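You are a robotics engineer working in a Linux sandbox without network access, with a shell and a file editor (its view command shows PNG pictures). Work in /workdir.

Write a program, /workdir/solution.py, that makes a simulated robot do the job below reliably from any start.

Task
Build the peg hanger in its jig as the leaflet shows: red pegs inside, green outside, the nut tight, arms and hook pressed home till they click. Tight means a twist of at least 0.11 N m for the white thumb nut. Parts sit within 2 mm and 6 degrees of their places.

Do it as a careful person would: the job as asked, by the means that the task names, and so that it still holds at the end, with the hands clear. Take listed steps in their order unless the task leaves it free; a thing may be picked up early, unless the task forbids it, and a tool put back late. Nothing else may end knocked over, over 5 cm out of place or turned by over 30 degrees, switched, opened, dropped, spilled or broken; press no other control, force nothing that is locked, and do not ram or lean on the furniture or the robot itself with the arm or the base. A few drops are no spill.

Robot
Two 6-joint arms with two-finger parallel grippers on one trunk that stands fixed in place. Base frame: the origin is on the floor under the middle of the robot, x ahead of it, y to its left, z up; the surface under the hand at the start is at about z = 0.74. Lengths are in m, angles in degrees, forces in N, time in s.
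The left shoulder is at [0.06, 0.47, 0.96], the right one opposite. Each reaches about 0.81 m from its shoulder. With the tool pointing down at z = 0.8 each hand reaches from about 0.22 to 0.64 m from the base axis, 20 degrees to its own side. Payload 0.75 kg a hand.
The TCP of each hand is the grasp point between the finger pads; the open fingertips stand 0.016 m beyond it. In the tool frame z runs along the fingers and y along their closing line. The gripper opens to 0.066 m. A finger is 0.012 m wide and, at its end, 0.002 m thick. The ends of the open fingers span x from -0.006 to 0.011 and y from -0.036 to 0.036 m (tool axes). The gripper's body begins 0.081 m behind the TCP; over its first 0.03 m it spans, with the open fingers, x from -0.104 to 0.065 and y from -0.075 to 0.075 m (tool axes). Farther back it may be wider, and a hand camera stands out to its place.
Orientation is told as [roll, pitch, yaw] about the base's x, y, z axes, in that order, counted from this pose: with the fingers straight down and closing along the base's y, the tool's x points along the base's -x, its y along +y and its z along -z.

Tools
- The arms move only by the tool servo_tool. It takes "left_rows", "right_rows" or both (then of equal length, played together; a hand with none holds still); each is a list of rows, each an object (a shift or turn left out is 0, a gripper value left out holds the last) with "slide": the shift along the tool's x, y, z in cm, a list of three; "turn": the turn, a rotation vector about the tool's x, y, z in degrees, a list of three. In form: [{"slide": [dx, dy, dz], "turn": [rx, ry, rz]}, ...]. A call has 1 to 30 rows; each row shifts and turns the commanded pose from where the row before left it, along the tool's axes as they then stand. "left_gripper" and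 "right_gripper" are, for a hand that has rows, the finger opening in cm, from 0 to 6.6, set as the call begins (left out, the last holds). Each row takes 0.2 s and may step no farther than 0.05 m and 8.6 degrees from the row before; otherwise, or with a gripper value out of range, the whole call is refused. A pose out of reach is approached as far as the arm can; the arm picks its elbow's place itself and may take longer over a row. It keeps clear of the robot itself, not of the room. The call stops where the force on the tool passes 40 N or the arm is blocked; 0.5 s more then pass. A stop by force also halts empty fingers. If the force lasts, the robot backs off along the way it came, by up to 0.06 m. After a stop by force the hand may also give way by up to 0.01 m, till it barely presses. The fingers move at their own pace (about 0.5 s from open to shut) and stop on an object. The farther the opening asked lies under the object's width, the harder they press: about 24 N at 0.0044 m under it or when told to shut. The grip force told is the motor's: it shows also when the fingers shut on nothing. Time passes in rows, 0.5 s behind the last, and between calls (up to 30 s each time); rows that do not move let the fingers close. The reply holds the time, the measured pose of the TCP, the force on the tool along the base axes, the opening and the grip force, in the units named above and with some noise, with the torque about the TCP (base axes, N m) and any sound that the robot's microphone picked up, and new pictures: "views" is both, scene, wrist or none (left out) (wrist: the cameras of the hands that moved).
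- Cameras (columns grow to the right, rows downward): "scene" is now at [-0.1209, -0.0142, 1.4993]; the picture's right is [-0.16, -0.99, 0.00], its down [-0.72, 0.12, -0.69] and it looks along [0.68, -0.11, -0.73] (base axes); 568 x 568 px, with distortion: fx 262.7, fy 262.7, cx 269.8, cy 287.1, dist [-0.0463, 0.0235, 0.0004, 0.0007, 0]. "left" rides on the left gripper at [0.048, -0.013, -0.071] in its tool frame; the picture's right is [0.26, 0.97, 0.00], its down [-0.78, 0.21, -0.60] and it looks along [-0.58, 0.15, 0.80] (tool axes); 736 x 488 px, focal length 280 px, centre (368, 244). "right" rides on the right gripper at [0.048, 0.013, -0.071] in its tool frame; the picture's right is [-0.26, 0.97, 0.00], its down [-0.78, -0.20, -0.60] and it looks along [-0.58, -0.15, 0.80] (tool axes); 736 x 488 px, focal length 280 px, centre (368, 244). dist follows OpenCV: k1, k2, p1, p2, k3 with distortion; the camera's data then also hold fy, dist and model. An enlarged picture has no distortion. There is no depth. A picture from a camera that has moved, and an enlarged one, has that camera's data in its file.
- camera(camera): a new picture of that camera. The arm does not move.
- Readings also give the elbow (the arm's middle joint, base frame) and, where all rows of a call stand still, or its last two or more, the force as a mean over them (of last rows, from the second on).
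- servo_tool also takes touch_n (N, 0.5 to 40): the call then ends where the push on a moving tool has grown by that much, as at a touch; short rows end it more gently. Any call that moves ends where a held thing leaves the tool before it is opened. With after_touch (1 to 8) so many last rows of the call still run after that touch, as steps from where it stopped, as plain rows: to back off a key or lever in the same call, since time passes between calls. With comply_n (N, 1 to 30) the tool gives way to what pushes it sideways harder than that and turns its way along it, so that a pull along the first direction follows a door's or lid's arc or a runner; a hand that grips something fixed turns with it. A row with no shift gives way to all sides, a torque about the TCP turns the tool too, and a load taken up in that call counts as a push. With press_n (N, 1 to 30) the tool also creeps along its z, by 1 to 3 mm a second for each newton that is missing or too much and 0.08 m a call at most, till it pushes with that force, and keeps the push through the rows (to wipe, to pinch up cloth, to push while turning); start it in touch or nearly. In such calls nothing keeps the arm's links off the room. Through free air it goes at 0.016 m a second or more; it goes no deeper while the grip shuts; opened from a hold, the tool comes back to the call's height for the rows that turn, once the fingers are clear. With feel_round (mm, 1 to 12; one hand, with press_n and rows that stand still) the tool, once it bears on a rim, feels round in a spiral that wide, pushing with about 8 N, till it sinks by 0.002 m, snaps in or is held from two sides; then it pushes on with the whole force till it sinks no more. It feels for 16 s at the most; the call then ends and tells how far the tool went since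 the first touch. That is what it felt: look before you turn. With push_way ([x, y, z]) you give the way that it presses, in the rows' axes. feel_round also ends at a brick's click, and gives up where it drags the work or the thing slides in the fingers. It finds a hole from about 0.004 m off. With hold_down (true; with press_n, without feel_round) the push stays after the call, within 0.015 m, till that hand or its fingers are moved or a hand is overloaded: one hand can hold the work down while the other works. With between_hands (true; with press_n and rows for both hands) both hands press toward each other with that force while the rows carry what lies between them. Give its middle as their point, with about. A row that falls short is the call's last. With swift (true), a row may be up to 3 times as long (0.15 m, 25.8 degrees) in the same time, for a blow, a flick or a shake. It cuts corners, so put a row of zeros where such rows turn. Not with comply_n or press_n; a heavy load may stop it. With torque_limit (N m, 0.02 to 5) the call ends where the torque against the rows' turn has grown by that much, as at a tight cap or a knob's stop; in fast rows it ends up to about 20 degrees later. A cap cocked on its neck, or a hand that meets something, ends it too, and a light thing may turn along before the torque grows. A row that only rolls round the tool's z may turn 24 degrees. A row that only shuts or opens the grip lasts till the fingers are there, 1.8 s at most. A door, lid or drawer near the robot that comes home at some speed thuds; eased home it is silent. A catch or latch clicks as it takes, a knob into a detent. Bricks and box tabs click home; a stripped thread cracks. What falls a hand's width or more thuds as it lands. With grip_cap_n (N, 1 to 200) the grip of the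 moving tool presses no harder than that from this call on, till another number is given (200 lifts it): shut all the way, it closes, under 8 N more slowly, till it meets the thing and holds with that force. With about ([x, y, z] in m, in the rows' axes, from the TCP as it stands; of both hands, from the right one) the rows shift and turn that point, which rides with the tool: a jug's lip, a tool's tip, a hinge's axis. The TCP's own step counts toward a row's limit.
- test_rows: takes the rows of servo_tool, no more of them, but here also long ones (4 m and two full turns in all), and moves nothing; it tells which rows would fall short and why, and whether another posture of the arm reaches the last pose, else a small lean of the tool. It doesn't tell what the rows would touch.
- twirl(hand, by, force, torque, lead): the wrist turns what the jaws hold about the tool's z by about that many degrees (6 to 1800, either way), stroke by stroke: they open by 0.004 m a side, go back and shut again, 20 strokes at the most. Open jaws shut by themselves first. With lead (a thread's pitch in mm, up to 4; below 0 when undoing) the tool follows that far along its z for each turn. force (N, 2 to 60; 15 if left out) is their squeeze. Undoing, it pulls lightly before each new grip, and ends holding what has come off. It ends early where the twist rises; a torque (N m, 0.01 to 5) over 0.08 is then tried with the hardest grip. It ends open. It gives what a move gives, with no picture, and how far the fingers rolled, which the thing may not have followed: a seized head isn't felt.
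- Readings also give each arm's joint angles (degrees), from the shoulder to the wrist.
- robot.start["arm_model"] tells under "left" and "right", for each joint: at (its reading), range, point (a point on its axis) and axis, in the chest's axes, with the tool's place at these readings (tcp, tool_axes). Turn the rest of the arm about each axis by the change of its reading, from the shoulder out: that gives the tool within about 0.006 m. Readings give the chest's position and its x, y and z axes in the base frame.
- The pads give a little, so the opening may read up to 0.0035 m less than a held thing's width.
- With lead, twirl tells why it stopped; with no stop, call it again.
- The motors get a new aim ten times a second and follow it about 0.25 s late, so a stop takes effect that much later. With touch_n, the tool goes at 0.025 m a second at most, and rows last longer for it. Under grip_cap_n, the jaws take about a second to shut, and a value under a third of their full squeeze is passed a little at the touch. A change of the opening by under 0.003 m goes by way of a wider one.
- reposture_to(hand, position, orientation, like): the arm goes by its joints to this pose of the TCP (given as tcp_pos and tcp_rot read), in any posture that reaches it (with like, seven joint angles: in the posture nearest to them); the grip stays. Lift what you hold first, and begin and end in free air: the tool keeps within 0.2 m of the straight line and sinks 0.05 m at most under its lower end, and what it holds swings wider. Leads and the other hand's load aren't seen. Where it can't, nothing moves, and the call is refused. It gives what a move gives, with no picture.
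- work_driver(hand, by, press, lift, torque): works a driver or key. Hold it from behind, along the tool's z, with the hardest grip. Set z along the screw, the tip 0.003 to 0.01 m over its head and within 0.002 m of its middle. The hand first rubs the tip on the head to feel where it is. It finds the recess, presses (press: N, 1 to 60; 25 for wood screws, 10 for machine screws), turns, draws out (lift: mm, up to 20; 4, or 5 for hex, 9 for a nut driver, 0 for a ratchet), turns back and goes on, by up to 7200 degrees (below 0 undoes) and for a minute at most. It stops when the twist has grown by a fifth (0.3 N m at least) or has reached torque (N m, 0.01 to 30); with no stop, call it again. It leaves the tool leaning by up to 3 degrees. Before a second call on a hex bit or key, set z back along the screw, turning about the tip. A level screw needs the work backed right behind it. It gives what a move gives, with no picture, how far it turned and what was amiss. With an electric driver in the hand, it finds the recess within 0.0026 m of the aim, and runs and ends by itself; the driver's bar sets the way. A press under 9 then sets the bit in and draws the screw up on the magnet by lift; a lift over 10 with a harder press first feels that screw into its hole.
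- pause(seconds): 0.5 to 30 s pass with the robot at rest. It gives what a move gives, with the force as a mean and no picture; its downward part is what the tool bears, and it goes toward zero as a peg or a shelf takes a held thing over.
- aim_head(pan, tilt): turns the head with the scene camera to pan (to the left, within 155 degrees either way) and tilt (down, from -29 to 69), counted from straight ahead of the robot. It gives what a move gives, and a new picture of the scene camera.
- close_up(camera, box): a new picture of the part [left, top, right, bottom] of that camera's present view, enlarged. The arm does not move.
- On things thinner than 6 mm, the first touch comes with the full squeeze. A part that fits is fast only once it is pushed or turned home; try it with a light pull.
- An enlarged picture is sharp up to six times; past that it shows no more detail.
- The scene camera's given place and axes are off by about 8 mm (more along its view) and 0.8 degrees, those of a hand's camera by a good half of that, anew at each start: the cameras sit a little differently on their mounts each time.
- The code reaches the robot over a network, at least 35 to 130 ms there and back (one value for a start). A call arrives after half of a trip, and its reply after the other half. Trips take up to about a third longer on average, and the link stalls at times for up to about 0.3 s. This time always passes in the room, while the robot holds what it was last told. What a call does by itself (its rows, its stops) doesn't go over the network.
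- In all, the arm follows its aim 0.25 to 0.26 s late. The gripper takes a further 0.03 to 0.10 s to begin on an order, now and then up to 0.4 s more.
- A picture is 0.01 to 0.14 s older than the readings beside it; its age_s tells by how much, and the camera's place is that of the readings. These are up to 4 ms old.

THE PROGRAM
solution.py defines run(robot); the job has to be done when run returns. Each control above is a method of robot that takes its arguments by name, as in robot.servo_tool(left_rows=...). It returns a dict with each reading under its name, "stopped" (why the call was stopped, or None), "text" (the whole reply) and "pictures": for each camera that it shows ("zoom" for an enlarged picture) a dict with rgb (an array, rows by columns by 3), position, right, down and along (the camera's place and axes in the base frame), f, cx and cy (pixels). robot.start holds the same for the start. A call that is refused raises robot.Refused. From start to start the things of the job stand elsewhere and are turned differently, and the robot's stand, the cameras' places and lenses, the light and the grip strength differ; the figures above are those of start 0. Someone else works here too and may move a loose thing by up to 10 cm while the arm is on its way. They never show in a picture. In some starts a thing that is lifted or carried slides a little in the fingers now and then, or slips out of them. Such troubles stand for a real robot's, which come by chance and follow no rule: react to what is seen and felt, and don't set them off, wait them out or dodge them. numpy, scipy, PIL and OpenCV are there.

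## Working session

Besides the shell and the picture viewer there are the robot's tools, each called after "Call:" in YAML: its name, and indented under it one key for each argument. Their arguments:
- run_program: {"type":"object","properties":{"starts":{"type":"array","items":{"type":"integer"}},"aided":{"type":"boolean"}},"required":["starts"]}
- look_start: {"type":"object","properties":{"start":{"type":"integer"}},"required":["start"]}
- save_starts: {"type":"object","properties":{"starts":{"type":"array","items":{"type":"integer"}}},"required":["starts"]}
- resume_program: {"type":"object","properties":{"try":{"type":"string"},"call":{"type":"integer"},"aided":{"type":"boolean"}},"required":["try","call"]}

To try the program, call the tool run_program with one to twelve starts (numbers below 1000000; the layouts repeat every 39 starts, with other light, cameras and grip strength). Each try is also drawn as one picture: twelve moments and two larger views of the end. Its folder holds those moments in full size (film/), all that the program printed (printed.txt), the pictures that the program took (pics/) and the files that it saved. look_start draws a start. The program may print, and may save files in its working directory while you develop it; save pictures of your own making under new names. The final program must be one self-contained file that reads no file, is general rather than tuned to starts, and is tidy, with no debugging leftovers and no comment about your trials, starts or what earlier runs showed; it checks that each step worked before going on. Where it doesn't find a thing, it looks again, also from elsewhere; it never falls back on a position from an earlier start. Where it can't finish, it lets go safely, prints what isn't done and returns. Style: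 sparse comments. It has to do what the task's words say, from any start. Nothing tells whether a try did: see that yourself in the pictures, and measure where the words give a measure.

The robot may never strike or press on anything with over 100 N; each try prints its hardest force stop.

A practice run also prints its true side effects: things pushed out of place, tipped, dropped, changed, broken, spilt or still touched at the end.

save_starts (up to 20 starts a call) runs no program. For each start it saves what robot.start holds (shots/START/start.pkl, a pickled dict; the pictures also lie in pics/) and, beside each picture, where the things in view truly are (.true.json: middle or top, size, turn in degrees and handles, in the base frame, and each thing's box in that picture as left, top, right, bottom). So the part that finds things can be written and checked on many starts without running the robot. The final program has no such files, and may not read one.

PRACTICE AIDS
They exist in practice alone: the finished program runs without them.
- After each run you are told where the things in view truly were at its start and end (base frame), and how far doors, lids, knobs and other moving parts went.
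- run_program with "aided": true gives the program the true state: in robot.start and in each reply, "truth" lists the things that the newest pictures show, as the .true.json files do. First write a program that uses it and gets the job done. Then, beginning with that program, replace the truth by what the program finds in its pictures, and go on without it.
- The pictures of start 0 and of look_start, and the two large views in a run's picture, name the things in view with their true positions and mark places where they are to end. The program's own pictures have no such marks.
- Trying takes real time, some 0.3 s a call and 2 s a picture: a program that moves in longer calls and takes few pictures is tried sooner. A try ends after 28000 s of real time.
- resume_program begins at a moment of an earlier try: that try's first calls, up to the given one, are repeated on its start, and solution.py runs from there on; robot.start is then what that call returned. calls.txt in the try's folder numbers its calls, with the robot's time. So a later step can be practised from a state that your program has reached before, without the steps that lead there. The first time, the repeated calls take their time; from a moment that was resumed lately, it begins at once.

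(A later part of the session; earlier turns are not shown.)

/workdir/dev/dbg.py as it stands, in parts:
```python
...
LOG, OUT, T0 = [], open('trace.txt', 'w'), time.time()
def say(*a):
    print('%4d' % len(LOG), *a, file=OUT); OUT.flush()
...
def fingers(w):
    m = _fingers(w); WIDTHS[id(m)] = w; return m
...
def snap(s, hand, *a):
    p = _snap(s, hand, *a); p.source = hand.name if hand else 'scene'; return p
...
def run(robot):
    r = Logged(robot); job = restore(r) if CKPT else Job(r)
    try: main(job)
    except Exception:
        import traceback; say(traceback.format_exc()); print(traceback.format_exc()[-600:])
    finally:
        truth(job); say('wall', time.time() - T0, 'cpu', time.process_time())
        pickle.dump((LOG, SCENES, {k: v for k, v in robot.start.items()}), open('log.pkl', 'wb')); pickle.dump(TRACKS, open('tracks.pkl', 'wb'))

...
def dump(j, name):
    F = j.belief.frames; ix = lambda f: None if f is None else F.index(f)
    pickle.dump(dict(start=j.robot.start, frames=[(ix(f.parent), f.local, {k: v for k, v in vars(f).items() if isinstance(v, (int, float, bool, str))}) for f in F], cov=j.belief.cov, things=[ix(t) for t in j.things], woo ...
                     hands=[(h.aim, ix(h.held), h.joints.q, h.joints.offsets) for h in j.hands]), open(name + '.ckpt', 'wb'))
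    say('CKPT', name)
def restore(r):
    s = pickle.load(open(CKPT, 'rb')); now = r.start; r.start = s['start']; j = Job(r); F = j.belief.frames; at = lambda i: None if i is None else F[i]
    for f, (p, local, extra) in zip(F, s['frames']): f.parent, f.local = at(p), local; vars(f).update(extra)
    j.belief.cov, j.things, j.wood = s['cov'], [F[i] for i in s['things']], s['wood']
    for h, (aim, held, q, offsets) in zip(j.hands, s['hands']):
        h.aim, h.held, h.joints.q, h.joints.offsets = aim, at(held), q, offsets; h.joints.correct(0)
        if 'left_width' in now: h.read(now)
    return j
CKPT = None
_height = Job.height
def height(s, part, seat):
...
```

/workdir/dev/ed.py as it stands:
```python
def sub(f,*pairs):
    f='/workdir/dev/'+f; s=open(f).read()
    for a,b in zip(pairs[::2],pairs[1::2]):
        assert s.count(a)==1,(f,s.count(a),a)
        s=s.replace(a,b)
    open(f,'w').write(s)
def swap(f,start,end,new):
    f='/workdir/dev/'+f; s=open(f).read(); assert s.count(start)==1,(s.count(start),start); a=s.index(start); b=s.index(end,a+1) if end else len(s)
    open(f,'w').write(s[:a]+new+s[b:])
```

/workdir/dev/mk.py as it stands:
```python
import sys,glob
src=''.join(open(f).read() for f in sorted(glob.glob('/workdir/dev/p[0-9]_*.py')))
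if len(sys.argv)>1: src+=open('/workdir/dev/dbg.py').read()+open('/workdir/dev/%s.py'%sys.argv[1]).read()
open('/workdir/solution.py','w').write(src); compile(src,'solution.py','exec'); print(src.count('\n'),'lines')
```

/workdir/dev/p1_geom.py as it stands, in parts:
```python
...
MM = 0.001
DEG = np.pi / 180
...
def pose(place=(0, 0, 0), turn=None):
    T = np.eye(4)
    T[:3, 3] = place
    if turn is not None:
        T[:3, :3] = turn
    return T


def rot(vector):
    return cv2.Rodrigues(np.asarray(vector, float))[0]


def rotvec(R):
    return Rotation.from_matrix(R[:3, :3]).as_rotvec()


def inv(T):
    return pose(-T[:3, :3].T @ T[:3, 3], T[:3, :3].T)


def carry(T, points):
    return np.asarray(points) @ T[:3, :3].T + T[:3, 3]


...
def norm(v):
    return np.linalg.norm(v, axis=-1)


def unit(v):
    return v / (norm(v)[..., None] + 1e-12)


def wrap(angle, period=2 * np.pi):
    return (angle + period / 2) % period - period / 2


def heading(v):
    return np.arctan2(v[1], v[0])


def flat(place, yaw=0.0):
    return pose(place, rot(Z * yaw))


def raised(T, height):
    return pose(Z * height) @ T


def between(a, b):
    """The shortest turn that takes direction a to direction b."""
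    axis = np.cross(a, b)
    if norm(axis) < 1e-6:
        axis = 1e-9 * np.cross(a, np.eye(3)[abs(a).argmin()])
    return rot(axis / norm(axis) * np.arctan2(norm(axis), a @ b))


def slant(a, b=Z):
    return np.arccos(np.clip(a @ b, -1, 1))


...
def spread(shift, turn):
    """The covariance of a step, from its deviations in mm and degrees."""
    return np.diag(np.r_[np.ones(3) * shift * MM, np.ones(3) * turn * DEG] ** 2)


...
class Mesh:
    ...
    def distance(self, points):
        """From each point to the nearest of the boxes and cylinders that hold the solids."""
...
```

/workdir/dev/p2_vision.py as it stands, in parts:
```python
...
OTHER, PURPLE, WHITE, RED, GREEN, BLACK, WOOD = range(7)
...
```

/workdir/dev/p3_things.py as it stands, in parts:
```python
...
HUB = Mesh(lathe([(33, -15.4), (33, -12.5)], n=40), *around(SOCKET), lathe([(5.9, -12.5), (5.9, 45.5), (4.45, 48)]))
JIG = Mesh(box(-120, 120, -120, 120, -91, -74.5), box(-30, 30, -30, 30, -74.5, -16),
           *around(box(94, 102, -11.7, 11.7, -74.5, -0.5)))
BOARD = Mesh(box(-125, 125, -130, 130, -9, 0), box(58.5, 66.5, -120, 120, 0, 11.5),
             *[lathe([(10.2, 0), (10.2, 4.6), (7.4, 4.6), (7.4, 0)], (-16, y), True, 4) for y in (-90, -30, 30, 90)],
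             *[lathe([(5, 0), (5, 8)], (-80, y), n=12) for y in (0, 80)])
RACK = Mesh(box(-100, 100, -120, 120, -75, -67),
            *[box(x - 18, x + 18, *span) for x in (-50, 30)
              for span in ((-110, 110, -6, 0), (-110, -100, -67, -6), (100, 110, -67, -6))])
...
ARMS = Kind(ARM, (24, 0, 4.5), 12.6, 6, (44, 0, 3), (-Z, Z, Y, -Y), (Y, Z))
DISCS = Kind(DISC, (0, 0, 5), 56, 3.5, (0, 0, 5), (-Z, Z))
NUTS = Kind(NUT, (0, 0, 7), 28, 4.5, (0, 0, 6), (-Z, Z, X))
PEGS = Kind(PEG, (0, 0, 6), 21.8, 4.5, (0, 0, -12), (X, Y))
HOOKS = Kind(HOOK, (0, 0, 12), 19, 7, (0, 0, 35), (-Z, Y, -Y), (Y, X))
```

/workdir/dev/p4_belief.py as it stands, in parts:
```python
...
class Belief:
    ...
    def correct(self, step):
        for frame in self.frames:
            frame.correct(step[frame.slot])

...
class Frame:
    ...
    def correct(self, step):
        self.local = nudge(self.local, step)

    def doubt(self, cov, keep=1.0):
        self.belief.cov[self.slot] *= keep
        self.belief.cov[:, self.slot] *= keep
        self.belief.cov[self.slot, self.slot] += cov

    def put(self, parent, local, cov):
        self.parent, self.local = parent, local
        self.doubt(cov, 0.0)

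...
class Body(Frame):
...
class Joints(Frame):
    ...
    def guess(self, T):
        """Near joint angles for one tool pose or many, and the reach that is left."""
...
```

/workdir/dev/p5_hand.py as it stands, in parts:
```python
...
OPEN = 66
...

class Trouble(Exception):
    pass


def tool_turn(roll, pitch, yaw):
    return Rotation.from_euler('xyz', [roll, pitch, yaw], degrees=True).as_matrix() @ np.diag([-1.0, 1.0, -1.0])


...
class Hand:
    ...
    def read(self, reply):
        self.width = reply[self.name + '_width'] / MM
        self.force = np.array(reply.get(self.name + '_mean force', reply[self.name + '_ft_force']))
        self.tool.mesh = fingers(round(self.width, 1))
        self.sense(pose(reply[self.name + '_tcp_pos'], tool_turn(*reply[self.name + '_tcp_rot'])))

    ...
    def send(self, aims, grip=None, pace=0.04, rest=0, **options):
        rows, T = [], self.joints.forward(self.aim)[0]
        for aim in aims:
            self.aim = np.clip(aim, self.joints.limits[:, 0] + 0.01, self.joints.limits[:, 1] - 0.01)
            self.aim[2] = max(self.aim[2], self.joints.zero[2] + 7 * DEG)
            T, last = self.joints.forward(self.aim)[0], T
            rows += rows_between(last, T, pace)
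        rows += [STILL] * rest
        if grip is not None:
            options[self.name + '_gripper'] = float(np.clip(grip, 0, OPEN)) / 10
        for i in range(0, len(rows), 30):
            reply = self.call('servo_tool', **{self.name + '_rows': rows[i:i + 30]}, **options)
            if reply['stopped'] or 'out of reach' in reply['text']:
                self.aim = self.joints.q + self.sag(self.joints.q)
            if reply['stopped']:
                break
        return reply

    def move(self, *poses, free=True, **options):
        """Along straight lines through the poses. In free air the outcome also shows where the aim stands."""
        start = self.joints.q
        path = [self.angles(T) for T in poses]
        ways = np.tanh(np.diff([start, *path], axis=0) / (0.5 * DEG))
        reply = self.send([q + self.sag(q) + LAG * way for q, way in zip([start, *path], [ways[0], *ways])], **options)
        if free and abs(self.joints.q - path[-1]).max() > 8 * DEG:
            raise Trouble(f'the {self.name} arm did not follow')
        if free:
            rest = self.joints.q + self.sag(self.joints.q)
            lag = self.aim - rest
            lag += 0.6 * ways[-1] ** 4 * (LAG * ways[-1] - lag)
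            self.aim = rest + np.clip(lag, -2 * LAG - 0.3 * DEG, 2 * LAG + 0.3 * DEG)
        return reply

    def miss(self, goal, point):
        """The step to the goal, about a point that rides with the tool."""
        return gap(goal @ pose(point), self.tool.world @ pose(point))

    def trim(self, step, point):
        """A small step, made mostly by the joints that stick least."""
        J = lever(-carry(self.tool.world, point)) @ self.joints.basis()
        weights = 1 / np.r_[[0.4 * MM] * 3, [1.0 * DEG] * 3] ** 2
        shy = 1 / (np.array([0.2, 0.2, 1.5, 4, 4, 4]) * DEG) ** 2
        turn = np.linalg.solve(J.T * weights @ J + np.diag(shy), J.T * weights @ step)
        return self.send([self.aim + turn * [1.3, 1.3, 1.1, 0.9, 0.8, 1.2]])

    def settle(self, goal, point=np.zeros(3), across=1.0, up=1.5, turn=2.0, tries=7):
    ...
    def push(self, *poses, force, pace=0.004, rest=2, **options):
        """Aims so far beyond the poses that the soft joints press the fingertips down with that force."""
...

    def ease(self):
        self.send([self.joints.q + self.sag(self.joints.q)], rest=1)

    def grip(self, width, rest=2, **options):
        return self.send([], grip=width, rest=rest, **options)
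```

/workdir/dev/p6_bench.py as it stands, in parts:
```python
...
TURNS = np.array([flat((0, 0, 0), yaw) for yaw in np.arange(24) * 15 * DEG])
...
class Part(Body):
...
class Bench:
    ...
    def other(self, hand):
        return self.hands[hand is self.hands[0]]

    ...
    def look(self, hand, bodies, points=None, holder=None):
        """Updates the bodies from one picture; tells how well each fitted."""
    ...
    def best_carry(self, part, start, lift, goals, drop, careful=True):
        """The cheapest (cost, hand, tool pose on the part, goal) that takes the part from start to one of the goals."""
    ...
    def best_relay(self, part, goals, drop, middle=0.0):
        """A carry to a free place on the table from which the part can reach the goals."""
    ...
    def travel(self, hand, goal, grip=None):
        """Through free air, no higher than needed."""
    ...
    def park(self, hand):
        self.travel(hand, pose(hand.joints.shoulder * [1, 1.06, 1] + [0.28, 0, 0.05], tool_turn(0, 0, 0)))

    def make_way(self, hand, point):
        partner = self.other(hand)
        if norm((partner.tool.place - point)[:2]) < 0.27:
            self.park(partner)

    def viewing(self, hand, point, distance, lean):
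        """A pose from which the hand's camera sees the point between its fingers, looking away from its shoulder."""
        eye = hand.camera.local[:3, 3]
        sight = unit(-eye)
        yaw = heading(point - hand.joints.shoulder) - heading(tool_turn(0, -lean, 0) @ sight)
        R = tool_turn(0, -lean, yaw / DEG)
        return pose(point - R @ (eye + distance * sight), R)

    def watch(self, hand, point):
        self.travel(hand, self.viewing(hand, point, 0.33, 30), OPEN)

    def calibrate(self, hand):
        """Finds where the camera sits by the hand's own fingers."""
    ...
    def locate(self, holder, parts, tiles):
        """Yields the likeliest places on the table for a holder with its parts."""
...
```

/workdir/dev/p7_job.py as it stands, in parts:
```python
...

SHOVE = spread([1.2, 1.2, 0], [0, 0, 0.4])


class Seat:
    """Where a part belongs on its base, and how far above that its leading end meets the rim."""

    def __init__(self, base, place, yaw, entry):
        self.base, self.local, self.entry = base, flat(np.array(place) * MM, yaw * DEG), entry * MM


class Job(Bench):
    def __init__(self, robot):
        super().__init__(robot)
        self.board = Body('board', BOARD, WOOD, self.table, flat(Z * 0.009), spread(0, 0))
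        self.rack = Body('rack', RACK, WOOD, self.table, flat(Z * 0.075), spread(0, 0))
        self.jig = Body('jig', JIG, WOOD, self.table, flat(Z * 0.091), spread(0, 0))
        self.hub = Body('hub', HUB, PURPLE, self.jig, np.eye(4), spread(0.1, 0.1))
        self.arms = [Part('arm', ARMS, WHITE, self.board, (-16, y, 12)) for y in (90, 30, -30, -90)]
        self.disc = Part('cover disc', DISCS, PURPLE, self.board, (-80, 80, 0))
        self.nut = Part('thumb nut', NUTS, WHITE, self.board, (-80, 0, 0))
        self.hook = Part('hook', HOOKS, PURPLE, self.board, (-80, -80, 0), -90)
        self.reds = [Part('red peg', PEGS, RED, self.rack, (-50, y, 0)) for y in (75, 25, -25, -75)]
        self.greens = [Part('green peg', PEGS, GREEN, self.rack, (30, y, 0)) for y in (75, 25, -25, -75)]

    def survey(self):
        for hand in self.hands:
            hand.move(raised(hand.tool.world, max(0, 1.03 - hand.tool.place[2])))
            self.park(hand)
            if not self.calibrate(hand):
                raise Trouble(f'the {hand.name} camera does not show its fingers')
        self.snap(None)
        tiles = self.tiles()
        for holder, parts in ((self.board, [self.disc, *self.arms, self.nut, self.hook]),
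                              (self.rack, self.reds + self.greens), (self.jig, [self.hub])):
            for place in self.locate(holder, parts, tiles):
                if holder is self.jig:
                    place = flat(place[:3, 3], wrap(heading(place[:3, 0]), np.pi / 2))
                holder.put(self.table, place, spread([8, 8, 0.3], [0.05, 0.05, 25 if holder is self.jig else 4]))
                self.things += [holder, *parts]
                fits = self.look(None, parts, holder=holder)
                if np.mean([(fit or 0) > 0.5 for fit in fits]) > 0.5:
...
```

View /workdir/tmp/a.png

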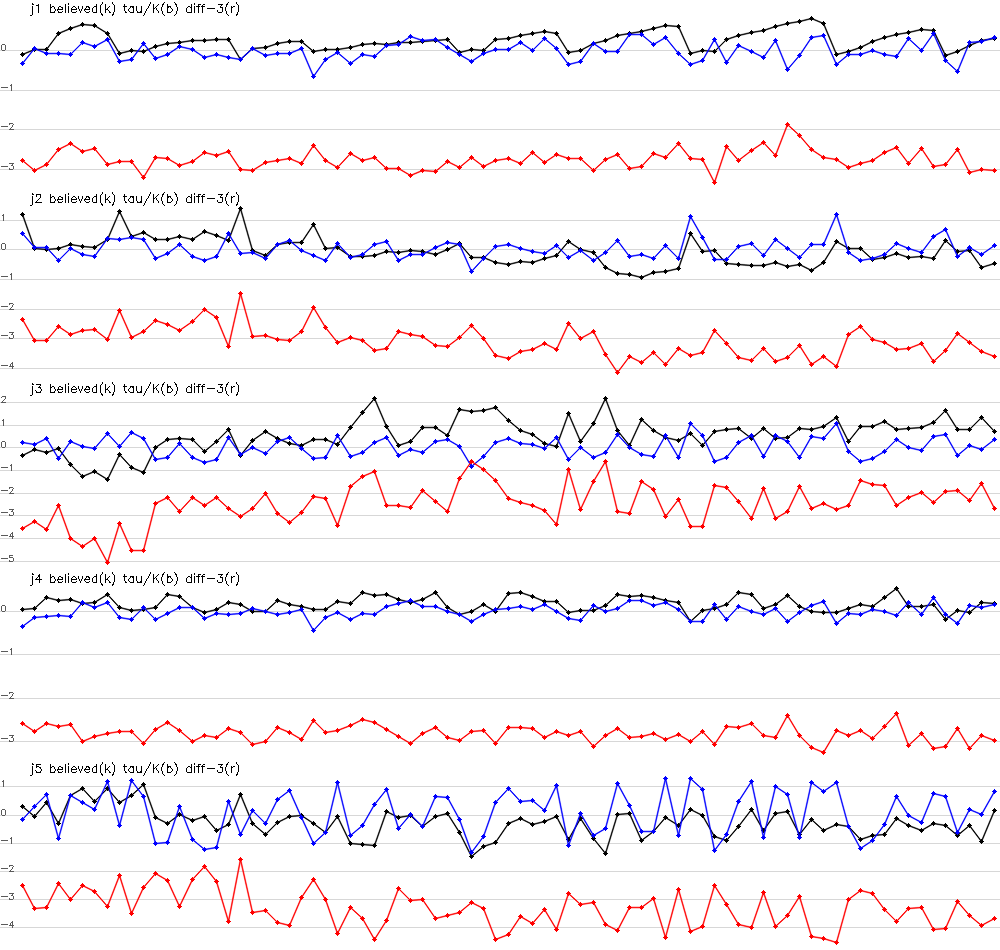

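```bash
cd /workdir/dev
python3 - <<'E'
from ed import *
swap('p5_hand.py',"    def ease(","    def grip(","")
sub('p5_hand.py',"class Trouble(Exception):\n    pass\n",'''class Trouble(Exception):
    """The job cannot go on."""


class Mishap(Exception):
    """A step went wrong and can be tried again."""
''',
"""            if reply['stopped']:
                break
""","""            if self.held and self.width < 0.6 * self.held.kind.width:
                raise Mishap(f'the {self.held.name} slipped out')
            if reply['stopped']:
                break
""","raise Trouble(f'the {self.name} arm did not follow')","raise Mishap(f'the {self.name} arm did not follow')")
swap('p7_job.py',"SHOVE =",None,'''SHOVE = spread([1.2, 1.2, 0], [0, 0, 0.4])
PITCH = 0.002
STROKE = 280 * DEG
TWIST = 0.22


def seen(fit):
    return fit is not None and fit >= 0.5


class Seat:
    """Where a part belongs on its base, and how far above that its leading end meets the rim."""

    def __init__(self, base, place, yaw, entry, turns=TURNS[:1]):
        self.base, self.local, self.entry = base, flat(np.array(place) * MM, yaw * DEG), entry * MM
        self.turns = turns

    @property
    def world(self):
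        return self.base.world @ self.local

    def height(self, part):
        return carry(inv(self.world) @ part.world, part.kind.tip)[2] - part.kind.tip[2]

    def tool(self, hand, height):
        """The tool pose that has the held part at that height over its place."""
        return self.base.world @ raised(self.local, height) @ inv(hand.held.local)


class Job(Bench):
    def __init__(self, robot):
        super().__init__(robot)
        self.board = Body('board', BOARD, WOOD, self.table, flat(Z * 0.009), spread(0, 0))
        self.rack = Body('rack', RACK, WOOD, self.table, flat(Z * 0.075), spread(0, 0))
        self.jig = Body('jig', JIG, WOOD, self.table, flat(Z * 0.091), spread(0, 0))
        self.hub = Body('hub', HUB, PURPLE, self.jig, np.eye(4), spread(0.1, 0.1))
        self.arms = [Part('arm', ARMS, WHITE, self.board, (-16, y, 12)) for y in (90, 30, -30, -90)]
        self.disc = Part('cover disc', DISCS, PURPLE, self.board, (-80, 80, 0))
        self.nut = Part('thumb nut', NUTS, WHITE, self.board, (-80, 0, 0))
        self.hook = Part('hook', HOOKS, PURPLE, self.board, (-80, -80, 0), -90)
        self.reds = [Part('red peg', PEGS, RED, self.rack, (-50, y, 0)) for y in (75, 25, -25, -75)]
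        self.greens = [Part('green peg', PEGS, GREEN, self.rack, (30, y, 0)) for y in (75, 25, -25, -75)]
        self.parts = [self.disc, *self.arms, self.nut, self.hook, *self.reds, *self.greens]
        self.todo = [*self.arms, self.disc, self.nut, *self.reds, *self.greens, self.hook]

    # ------------------------------------------------------------ finding

    def riders(self, holder):
        return [b for b in (self.hub, *self.parts) if b.parent is holder or b.parent.parent is holder
                or b.parent.parent and b.parent.parent.parent is holder]

    def survey(self):
        for hand in self.hands:
            hand.move(raised(hand.tool.world, max(0, 1.03 - hand.tool.place[2])))
            self.park(hand)
            if not self.calibrate(hand):
                raise Trouble(f'the {hand.name} camera does not show its fingers')
        self.snap(None)
        tiles = self.tiles()
        for holder in (self.board, self.rack, self.jig):
            parts = self.riders(holder)
            for place in self.locate(holder, parts, tiles):
                if holder is self.jig:
                    place = flat(place[:3, 3], wrap(heading(place[:3, 0]), np.pi / 2))
                holder.put(self.table, place, spread([8, 8, 0.3], [0.05, 0.05, 25 if holder is self.jig else 4]))
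                self.things += [holder, *parts]
                if np.mean([seen(fit) for fit in self.look(None, parts, holder=holder)]) > 0.5:
                    break
                del self.things[-1 - len(parts):]
            else:
                raise Trouble(f'the {holder.name} is not to be seen')
        for holder in (self.board, self.rack, self.jig):
            hand = min(self.hands, key=lambda hand: norm(hand.joints.shoulder - holder.place))
            self.travel(hand, self.viewing(hand, holder.place, 0.27, 0), OPEN)
            self.look(hand, self.riders(holder), holder=holder)
        for hand in self.hands:
            self.park(hand)

    def find(self, part):
        if not seen(self.look(None, [part])[0]):
            raise Trouble(f'the {part.name} is not to be seen')

    # ------------------------------------------------------------ carrying

    def pick(self, part, hand, hold):
        wide = min(part.kind.width + 14, OPEN)
        self.make_way(hand, part.place)
        self.travel(hand, raised(part.world @ hold, 0.05), OPEN)
        if not seen(self.look(hand, [part])[0]):
            raise Mishap(f'the {part.name} is not where it was')
        hand.move(raised(part.world @ hold, 0.02), grip=wide, rest=1)
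        self.look(hand, [part])
        hand.move(part.world @ hold, pace=0.008, rest=1)
        hand.settle(part.world @ hold, Z * 0.012, across=1.5, up=1.2)
        hand.grip(0, 3, grip_cap_n=200)
        part.parent.doubt(SHOVE * (part.parent is not self.table))
        if abs(hand.width - part.kind.width) > 4.5:
            raise Mishap(f'the {part.name} is not in the fingers')
        T = inv(hand.tool.world) @ part.world
        centre = carry(T, part.kind.pinch)
        line = unit(T[:3, :3] @ hold[:3, 1] if part.kind is ARMS else np.cross(T[:3, 2], np.cross(Y, T[:3, 2])))
        R = between(line, Y) @ T[:3, :3]
        part.put(hand.tool, pose(centre * [1, 0, 1] - R @ part.kind.pinch, R), spread([1, 0.4, 1], [1.5, 3, 1.5]))
        hand.held = part
        hand.move(raised(hand.tool.world, part.rise), pace=0.012, rest=1)
        part.rise = 0.025
        self.regard(hand)

    def regard(self, hand):
        """Sees how the held part sits in the fingers."""
        for size in (0.4, 2, 5):
            hand.held.doubt(spread([size, size / 3, size], [size, 3 * size, size]))
            if seen(self.look(hand, [hand.held])[0]):
                return True
        return False

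    def lay(self, hand, goal):
        part = hand.held
        self.make_way(hand, goal[:3, 3])
        self.travel(hand, raised(goal, 0.025) @ inv(part.local))
        self.regard(hand)
        tool = goal @ inv(part.local)
        hand.move(raised(tool, 0.005), pace=0.012, rest=1)
        hand.settle(raised(tool, 0.004), part.local[:3, 3], across=4, up=2)
        hand.move(raised(tool, -0.002), pace=0.004, free=False, rest=1)
        lying = pose(np.r_[part.place[:2], goal[2, 3]], goal[:3, :3])
        self.release(hand, self.table, inv(self.table.world) @ lying, spread([3, 3, 0.3], [0.4, 0.4, 4]))
        self.park(hand)

    def release(self, hand, parent, local, cov):
        part, hand.held = hand.held, None
        hand.grip(part.kind.width + 10, 3)
        part.put(parent, local, cov)
        hand.move(raised(hand.tool.world, 0.09 if part.kind is HOOKS else 0.05), pace=0.015)

    def relay(self, part, seat, middle=0.0):
        _, hand, hold, goal = self.best_relay(part, seat.world @ seat.turns, seat.entry + 0.015, middle)
        if hand is None:
            raise Trouble(f'there is no way to grip the {part.name}')
        self.pick(part, hand, hold)
        self.lay(hand, goal)

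    def fetch(self, part, seat):
        """Gets the part into a hand that can take it to its seat, by way of the table if need be."""
        for _ in range(4):
            self.find(part)
            cost, hand, hold, goal = self.best_carry(part, part.world, part.rise, seat.world @ seat.turns,
                                                     seat.entry + 0.015)
            if cost < 25:
                seat.local = inv(seat.base.world) @ goal
                self.pick(part, hand, hold)
                return hand
            self.relay(part, seat)
        raise Trouble(f'the {part.name} cannot be brought to its place')

    # ------------------------------------------------------------ fitting

    def observe(self, part, seat, hand):
        """Both hands' cameras on the part and on what lies round its seat."""
        mouth = carry(seat.world, part.kind.tip + Z * seat.entry)
        around = [b for b in self.riders(self.jig) if b is not part and b.mesh.distance(carry(inv(b.world), [mouth])) < 0.03]
        points = np.vstack([carry(part.world, part.mesh.skin), mouth + 0.035 * np.vstack([np.eye(3), -np.eye(3)])])
        return [self.look(eye, [*around, part], points)[-1] for eye in (hand, self.other(hand))]

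    def enter(self, hand, seat):
        """Brings the held part's leading end into its seat."""
        part, place = hand.held, seat.world[:3, 3]
        self.make_way(hand, place)
        self.travel(hand, seat.tool(hand, seat.entry + 0.018))
        self.watch(self.other(hand), place)
        self.regard(hand)
        self.observe(part, seat, hand)
        for attempt in range(8):
            hand.move(seat.tool(hand, seat.entry + 0.005), pace=0.005, free=not attempt, rest=1)
            part.doubt(spread(0.3, 0.8))
            if not any(map(seen, self.observe(part, seat, hand))):
                self.regard(hand)
            tip = carry(part.local, part.kind.tip)
            hand.settle(seat.tool(hand, seat.entry + 0.004), tip, across=1.0, up=1.8)
            below = seat.tool(hand, seat.entry - 0.005)
            hand.move(below, pace=0.002, free=False, rest=1)
            for _ in range(5):
                if seat.height(part) < seat.entry - 0.0025:
                    return
                hand.trim(np.r_[1.5 * hand.miss(below, tip)[:2], -0.001, 0, 0, 0], tip)
        raise Mishap(f'the {part.name} does not go in')

    def click(self, hand, seat):
        self.sounds = ''
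        for force in (3, 8, 14, 20):
            hand.push(seat.tool(hand, 0), force=force)
            if 'snap' in self.sounds:
                break
        seat.height(hand.held)
        hand.push(hand.tool.world, force=0)
        if 'snap' not in self.sounds:
            raise Mishap(f'the {hand.held.name} does not click')

    def lower(self, hand, seat, stop):
        part = hand.held
        for height in np.linspace(seat.entry, stop - 0.002, int((seat.entry - stop) / 0.015) + 2)[1:]:
            hand.move(seat.tool(hand, height), pace=0.004, free=False, rest=1)
            seat.height(part)

    def fit(self, part, seat):
        hand = self.fetch(part, seat)
        self.enter(hand, seat)
        if part.kind in (ARMS, HOOKS):
            self.click(hand, seat)
        else:
            self.lower(hand, seat, 0.0115 * (part is self.nut))
        height = seat.height(part) * (part is self.nut)
        self.release(hand, seat.base, raised(seat.local, height), spread([0.5, 0.5, 1], 1.5 if part.kind is PEGS else 0.6))
        self.jig.doubt(SHOVE)
        fits = self.observe(part, seat, hand)
        seat.height(part)
        if not any(map(seen, fits)):
            raise Mishap(f'the {part.name} is not seated')
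        if part is self.nut:
            self.tighten(hand, seat)
        self.todo.remove(part)
        self.park(hand)

    # ------------------------------------------------------------ the nut

    def spindle(self, hand, roll):
        """The tool pose with the pads on the nut and the last joint at `roll`; it leans no more than reach demands."""
        pads = np.array([0.003, 0, 0.016])
        pads = inv(pose(pads, between(Z, pads - hand.joints.wrist)))
        place = carry(self.nut.world, Z * 0.004)
        out = unit((place - hand.joints.shoulder) * [1, 1, 0])
        for lean in np.arange(0, 12, 0.25) * DEG:
            axis = pose(place, between(-Z, out * np.tan(lean) - self.hub.world[:3, 2]) @ tool_turn(0, 0, 0))
            q, spare = hand.joints.guess(axis @ pads)
            if spare > 0.017:
                break
        return axis @ flat((0, 0, 0), roll - q[5] + hand.joints.offsets[5]) @ pads

    def tighten(self, hand, seat):
        def twist(reply):
            return -np.array(reply[hand.name + '_ft_torque']) @ hand.tool.world[:3, 2]

        start, wide, idle, near = -STROKE / 2, NUTS.width + 14, [], False
        self.travel(hand, raised(self.spindle(hand, start), 0.025), wide)
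        for _ in range(20):
            rolls = np.linspace(hand.joints.q[5], start, 5)[1:]
            hand.move(*[self.spindle(hand, roll) for roll in rolls], pace=0.01, rest=2)
            self.jig.doubt(SHOVE * 0.3)
            self.nut.doubt(spread([0.1, 0.1, 0.8], 0))
            if not any(map(seen, self.observe(self.nut, seat, hand))):
                raise Mishap('the thumb nut is out of sight')
            turn = min((seat.height(self.nut) - 0.0005) / PITCH * 2 * np.pi, STROKE)
            hand.settle(self.spindle(hand, start), Z * 0.014, across=1.5, up=1.5)
            if turn > 40 * DEG and not near:
                hand.grip(0, 3, grip_cap_n=12)
                reply = hand.push(*[raised(self.spindle(hand, start + t), -PITCH * t / (2 * np.pi))
                                    for t in np.linspace(0, turn, 5)], force=2, pace=0.01, rest=0, torque_limit=0.1)
                near = bool(reply['stopped'])
                idle += [] if near else [twist(reply)]
                self.nut.correct(np.r_[-Z * PITCH * (hand.joints.q[5] - start) / (2 * np.pi), 0, 0, 0])
            else:
                hand.grip(0, 3, grip_cap_n=200)
                roll, last, near = start, 0, False
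                while roll < STROKE / 2 and norm(hand.miss(self.spindle(hand, roll), Z * 0.014)[:2]) < 0.0045:
                    roll += (8 if last < 0.06 else 4) * DEG
                    now = twist(hand.push(self.spindle(hand, roll), force=1, rest=0)) - np.median(idle or 0.1)
                    if now > TWIST and last > 0.7 * TWIST:
                        hand.grip(wide, 2)
                        hand.move(raised(hand.tool.world, 0.05), pace=0.015)
                        return
                    last = now
            hand.push(self.spindle(hand, hand.joints.q[5]), force=0, rest=0)
            hand.grip(wide, 2)
        raise Mishap('the thumb nut does not get tight')

    # ------------------------------------------------------------ the leaflet's steps

    def seat_for(self, part):
        yaws = (0, 90, -90, 180)
        if part.kind is ARMS:
            yaw = yaws[self.arms.index(part)]
            return Seat(self.hub, rot(Z * yaw * DEG) @ X * 20, yaw, 12)
        if part.kind is PEGS:
            k, x = (self.reds.index(part), 52) if part.colour == RED else (self.greens.index(part), 104)
            return Seat(self.arms[k], (x, 0, 9), -yaws[k], 58, TURNS[::12])
        if part is self.hook:
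            return Seat(self.hub, (0, 0, 33), -90, 15)
        return Seat(self.hub, (0, 0, 9), 0, 39, TURNS) if part is self.disc else Seat(self.hub, (0, 0, 20), 0, 28, TURNS)

    def build(self):
        self.survey()
        self.relay(self.hook, self.seat_for(self.hook), -0.15)
        while self.todo:
            self.fit(self.todo[0], self.seat_for(self.todo[0]))
''')
s=open('dbg.py').read(); a=s.index('_height = Job.height')
s=s[:a]+'''_height = Seat.height
def height(s, part):
    h = _height(s, part); T = inv(s.world) @ part.world
    say('REL', part.name, 'tip', (carry(T, part.kind.tip) - part.kind.tip) / MM, 'turn', rotvec(T) / DEG); return h
Seat.height = height
def announce(cls, name):
    f = getattr(cls, name)
    def g(s, *a, **k):
        if name == 'fit': dump(s, 'step%02d' % (15 - len(s.todo)))
        say('>>', name.upper(), *[getattr(x, 'name', '') for x in a])
        r = f(s, *a, **k)
        return r
    setattr(cls, name, g)
for n_ in ('fit', 'pick', 'lay', 'enter', 'click', 'lower', 'tighten', 'find'): announce(Job, n_)
_pick = Job.pick
def pick(s, part, hand, hold):
    T = part.world @ hold; say('PLAN', part.name, hand.name, 'at', part.place / MM, 'lean %.0f yaw %.0f' % (slant(-T[:3, 2]) / DEG, heading(-T[:3, 0]) / DEG)); return _pick(s, part, hand, hold)
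Job.pick = pick
'''
s=s.replace("wood=j.wood,","wood=j.wood, todo=[ix(t) for t in j.todo],").replace("    for h, (aim, held, q, offsets) in zip","    j.todo = [F[i] for i in s['todo']]\n    for h, (aim, held, q, offsets) in zip")
s=s.replace("print(traceback.format_exc()[-600:])","print(len(LOG), traceback.format_exc().splitlines()[-1])")
open('dbg.py','w').write(s)
E
cat > e0.py <<'E'
def main(j):
    j.build()
E
python3 mk.py e0
```

```text
1471 lines
```

Call:
run_program:
  starts: [0,1,2,3]

```text
start 0: the program ran to its end; ended at 237 s after 149 calls; force stops 0; side effects: none; picture: runs/013_start0/film.png
truly, at the start (base frame, m): white hanger arm middle [0.619, 0.249, 0.759], turned -1.0 degrees; red hanging peg middle [0.511, -0.37, 0.792], turned -91.0 degrees; green hanging peg middle [0.591, -0.371, 0.792], turned -91.0 degrees; white hanger arm middle [0.618, 0.189, 0.759], turned -1.0 degrees; red hanging peg middle [0.511, -0.42, 0.792], turned -91.0 degrees; green hanging peg middle [0.591, -0.421, 0.792], turned -91.0 degrees; white hanger arm middle [0.617, 0.129, 0.759], turned -1.0 degrees; red hanging peg middle [0.51, -0.47, 0.792], turned -91.0 degrees; green hanging peg middle [0.59, -0.471, 0.792], turned -91.0 degrees; white hanger arm middle [0.616, 0.069, 0.759], turned -1.0 degrees; red hanging peg middle [0.51, -0.52, 0.792], turned -91.0 degrees; green hanging peg middle [0.59, -0.521, 0.792], turned -91.0 degrees; purple cover disc middle [0.501, 0.241, 0.754], turned 89.0 degrees; white thumb nut middle [0.499, 0.161, 0.755], turned 89.0 degrees; purple swivel hook middle [0.498, 0.081, 0.795], turned -91.0 degrees; orange t-shirt middle [0.611, 0.479, 0.775], its own corners (two of the hem, then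 the upper outer ends) [[0.583, 0.445, 0.746], [0.594, 0.503, 0.745], [0.579, 0.565, 0.745], [0.648, 0.431, 0.745]], the middle of its top edge [0.627, 0.535, 0.766], 20% lying open
truly, at the end (base frame, m): white hanger arm middle [0.63, -0.152, 0.83], turned -2.0 degrees; red hanging peg middle [0.511, -0.37, 0.792], turned -91.0 degrees; green hanging peg middle [0.591, -0.371, 0.792], turned -91.0 degrees; white hanger arm middle [0.556, -0.076, 0.83], turned 89.0 degrees; red hanging peg middle [0.511, -0.42, 0.792], turned -91.0 degrees; green hanging peg middle [0.591, -0.421, 0.792], turned -91.0 degrees; white hanger arm middle [0.616, 0.129, 0.759], turned -1.0 degrees; red hanging peg middle [0.51, -0.47, 0.792], turned -91.0 degrees; green hanging peg middle [0.59, -0.471, 0.792], turned -91.0 degrees; white hanger arm middle [0.615, 0.069, 0.759], turned -1.0 degrees; red hanging peg middle [0.51, -0.52, 0.792], turned -91.0 degrees; green hanging peg middle [0.59, -0.521, 0.792], turned -91.0 degrees; purple cover disc middle [0.5, 0.242, 0.754], turned 89.0 degrees; white thumb nut middle [0.498, 0.162, 0.755], turned 89.0 degrees; purple swivel hook middle [0.334, -0.089, 0.786], turned -30.0 degrees; purple hanger hub middle [0.555, -0.15, 0.84], turned -90.0 degrees
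149 <run_path>.Trouble: the arm is not to be seen

start 1: the program ran to its end; ended at 237 s after 151 calls; force stops 0; side effects: none; picture: runs/013_start1/film.png
truly, at the start (base frame, m): white hanger arm middle [0.616, 0.241, 0.759], turned 2.0 degrees; red hanging peg middle [0.52, -0.376, 0.792], turned -90.0 degrees; green hanging peg middle [0.6, -0.376, 0.792], turned -90.0 degrees; white hanger arm middle [0.618, 0.181, 0.759], turned 2.0 degrees; red hanging peg middle [0.52, -0.426, 0.792], turned -90.0 degrees; green hanging peg middle [0.6, -0.426, 0.792], turned -90.0 degrees; white hanger arm middle [0.619, 0.121, 0.759], turned 2.0 degrees; red hanging peg middle [0.52, -0.476, 0.792], turned -90.0 degrees; green hanging peg middle [0.6, -0.476, 0.792], turned -90.0 degrees; white hanger arm middle [0.621, 0.061, 0.759], turned 2.0 degrees; red hanging peg middle [0.519, -0.526, 0.792], turned -90.0 degrees; green hanging peg middle [0.599, -0.526, 0.792], turned -90.0 degrees; purple cover disc middle [0.498, 0.227, 0.754], turned 92.0 degrees; white thumb nut middle [0.5, 0.147, 0.755], turned 92.0 degrees; purple swivel hook middle [0.502, 0.067, 0.795], turned -88.0 degrees; peg board middle [0.57, -0.451, 0.777], turned -90.0 degrees
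truly, at the end (base frame, m): white hanger arm middle [0.63, -0.15, 0.83], turned 0.0 degrees; red hanging peg middle [0.52, -0.376, 0.792], turned -90.0 degrees; green hanging peg middle [0.6, -0.376, 0.792], turned -90.0 degrees; white hanger arm middle [0.555, -0.075, 0.83], turned 90.0 degrees; red hanging peg middle [0.52, -0.426, 0.792], turned -90.0 degrees; green hanging peg middle [0.6, -0.426, 0.792], turned -90.0 degrees; white hanger arm middle [0.619, 0.121, 0.759], turned 2.0 degrees; red hanging peg middle [0.52, -0.476, 0.792], turned -90.0 degrees; green hanging peg middle [0.6, -0.476, 0.792], turned -90.0 degrees; white hanger arm middle [0.621, 0.061, 0.759], turned 2.0 degrees; red hanging peg middle [0.519, -0.526, 0.792], turned -90.0 degrees; green hanging peg middle [0.599, -0.526, 0.792], turned -90.0 degrees; purple cover disc middle [0.497, 0.227, 0.754], turned 92.0 degrees; white thumb nut middle [0.499, 0.147, 0.755], turned 92.0 degrees; purple swivel hook middle [0.332, -0.092, 0.786], turned -30.0 degrees; purple hanger hub middle [0.555, -0.15, 0.84], turned -90.0 degrees
151 <run_path>.Trouble: the arm is not to be seen

start 2: the program ran to its end; ended at 235 s after 144 calls; force stops 0; side effects: none; picture: runs/013_start2/film.png
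truly, at the start (base frame, m): white hanger arm middle [0.62, 0.255, 0.759], turned -4.0 degrees; red hanging peg middle [0.521, -0.367, 0.792], turned -94.0 degrees; green hanging peg middle [0.601, -0.374, 0.792], turned -94.0 degrees; white hanger arm middle [0.615, 0.195, 0.759], turned -4.0 degrees; red hanging peg middle [0.517, -0.417, 0.792], turned -94.0 degrees; green hanging peg middle [0.597, -0.423, 0.792], turned -94.0 degrees; white hanger arm middle [0.611, 0.135, 0.759], turned -4.0 degrees; red hanging peg middle [0.513, -0.467, 0.792], turned -94.0 degrees; green hanging peg middle [0.593, -0.473, 0.792], turned -94.0 degrees; white hanger arm middle [0.607, 0.075, 0.759], turned -4.0 degrees; red hanging peg middle [0.509, -0.517, 0.792], turned -94.0 degrees; green hanging peg middle [0.589, -0.523, 0.792], turned -94.0 degrees; purple cover disc middle [0.501, 0.253, 0.754], turned 86.0 degrees; white thumb nut middle [0.495, 0.174, 0.755], turned 86.0 degrees; purple swivel hook middle [0.489, 0.094, 0.795], turned -94.0 degrees; orange t-shirt middle [0.611, 0.479, 0.775], its own corners (two of the hem, then the upper outer ends) [[0.583, 0.445, 0.746], [0.594, 0.503, 0.745], [0.579, 0.565, 0.745], [0.648, 0.431, 0.745]], the middle of its top edge [0.627, 0.535, 0.766], 20% lying open
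truly, at the end (base frame, m): white hanger arm middle [0.63, -0.151, 0.83], turned -1.0 degrees; red hanging peg middle [0.521, -0.367, 0.792], turned -94.0 degrees; green hanging peg middle [0.601, -0.374, 0.792], turned -94.0 degrees; white hanger arm middle [0.556, -0.075, 0.83], turned 89.0 degrees; red hanging peg middle [0.517, -0.417, 0.792], turned -94.0 degrees; green hanging peg middle [0.597, -0.423, 0.792], turned -94.0 degrees; white hanger arm middle [0.611, 0.135, 0.759], turned -4.0 degrees; red hanging peg middle [0.513, -0.467, 0.792], turned -94.0 degrees; green hanging peg middle [0.593, -0.473, 0.792], turned -94.0 degrees; white hanger arm middle [0.607, 0.075, 0.759], turned -4.0 degrees; red hanging peg middle [0.509, -0.517, 0.792], turned -94.0 degrees; green hanging peg middle [0.589, -0.523, 0.792], turned -94.0 degrees; purple cover disc middle [0.501, 0.253, 0.754], turned 86.0 degrees; white thumb nut middle [0.495, 0.174, 0.755], turned 86.0 degrees; purple swivel hook middle [0.33, -0.092, 0.786], turned -60.0 degrees; purple hanger hub middle [0.555, -0.15, 0.84], turned -91.0 degrees
144 <run_path>.Trouble: the arm is not to be seen

start 3: the program ran to its end; ended at 257 s after 170 calls; force stops 0; side effects: none; picture: runs/013_start3/film.png
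truly, at the start (base frame, m): white hanger arm middle [0.614, 0.245, 0.759], turned 0.0 degrees; red hanging peg middle [0.524, -0.375, 0.792], turned -89.0 degrees; green hanging peg middle [0.604, -0.374, 0.792], turned -89.0 degrees; white hanger arm middle [0.614, 0.185, 0.759], turned 0.0 degrees; red hanging peg middle [0.525, -0.425, 0.792], turned -89.0 degrees; green hanging peg middle [0.605, -0.424, 0.792], turned -89.0 degrees; white hanger arm middle [0.614, 0.125, 0.759], turned 0.0 degrees; red hanging peg middle [0.525, -0.475, 0.792], turned -89.0 degrees; green hanging peg middle [0.605, -0.474, 0.792], turned -89.0 degrees; white hanger arm middle [0.614, 0.065, 0.759], turned 0.0 degrees; red hanging peg middle [0.526, -0.525, 0.792], turned -89.0 degrees; green hanging peg middle [0.606, -0.524, 0.792], turned -89.0 degrees; purple cover disc middle [0.495, 0.235, 0.754], turned 90.0 degrees; white thumb nut middle [0.495, 0.155, 0.755], turned 90.0 degrees; purple swivel hook middle [0.495, 0.075, 0.795], turned -90.0 degrees; purple hanger hub middle [0.555, -0.15, 0.84], turned -90.0 degrees
truly, at the end (base frame, m): white hanger arm middle [0.63, -0.15, 0.83], turned 0.0 degrees; red hanging peg middle [0.524, -0.375, 0.792], turned -89.0 degrees; green hanging peg middle [0.604, -0.374, 0.792], turned -89.0 degrees; white hanger arm middle [0.556, -0.075, 0.83], turned 90.0 degrees; red hanging peg middle [0.525, -0.425, 0.792], turned -89.0 degrees; green hanging peg middle [0.605, -0.424, 0.792], turned -89.0 degrees; white hanger arm middle [0.612, 0.126, 0.759], turned 0.0 degrees; red hanging peg middle [0.525, -0.475, 0.792], turned -89.0 degrees; green hanging peg middle [0.605, -0.474, 0.792], turned -89.0 degrees; white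 hanger arm middle [0.612, 0.066, 0.759], turned 0.0 degrees; red hanging peg middle [0.526, -0.525, 0.792], turned -89.0 degrees; green hanging peg middle [0.606, -0.524, 0.792], turned -89.0 degrees; purple cover disc middle [0.494, 0.236, 0.754], turned 90.0 degrees; white thumb nut middle [0.494, 0.156, 0.755], turned 90.0 degrees; purple swivel hook middle [0.329, -0.083, 0.786], turned -29.0 degrees; purple hanger hub middle [0.555, -0.15, 0.84], turned -90.0 degrees
170 <run_path>.Trouble: the arm is not to be seen
```

```bash
cd /workdir; wc -l dev/*.py; ls runs
```

```text
    15 dev/an1.py
    33 dev/an2.py
    28 dev/an3.py
    18 dev/an4.py
    26 dev/an5.py
    22 dev/an6.py
    11 dev/an7.py
    24 dev/an8.py
    12 dev/an9.py
    47 dev/ba.py
   105 dev/dbg.py
     2 dev/e0.py
    27 dev/e1.py
    21 dev/e2.py
    22 dev/e3.py
    40 dev/e4.py
    31 dev/e5.py
    39 dev/e6.py
    26 dev/e7.py
     9 dev/ed.py
    49 dev/exp0.py
    27 dev/g_board.py
    60 dev/g_finger.py
    31 dev/g_hub.py
    18 dev/g_rack.py
    31 dev/kin.py
     4 dev/mk.py
    14 dev/mont.py
   191 dev/p1_geom.py
   201 dev/p2_vision.py
    71 dev/p3_things.py
   205 dev/p4_belief.py
   152 dev/p5_hand.py
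   246 dev/p6_bench.py
   298 dev/p7_job.py
    11 dev/plot.py
    25 dev/sim0.py
    29 dev/tools.py
     7 dev/v1.py
    24 dev/view.py
  2252 total
002_start0
003_start0
004_start1
004_start12
004_start15
004_start7
005_start0
006_start0
007_start0
007_start7
008_start0
008_start12
009_start0
010_start0
011_start0
012_start0
013_start0
013_start1
013_start2
013_start3
```

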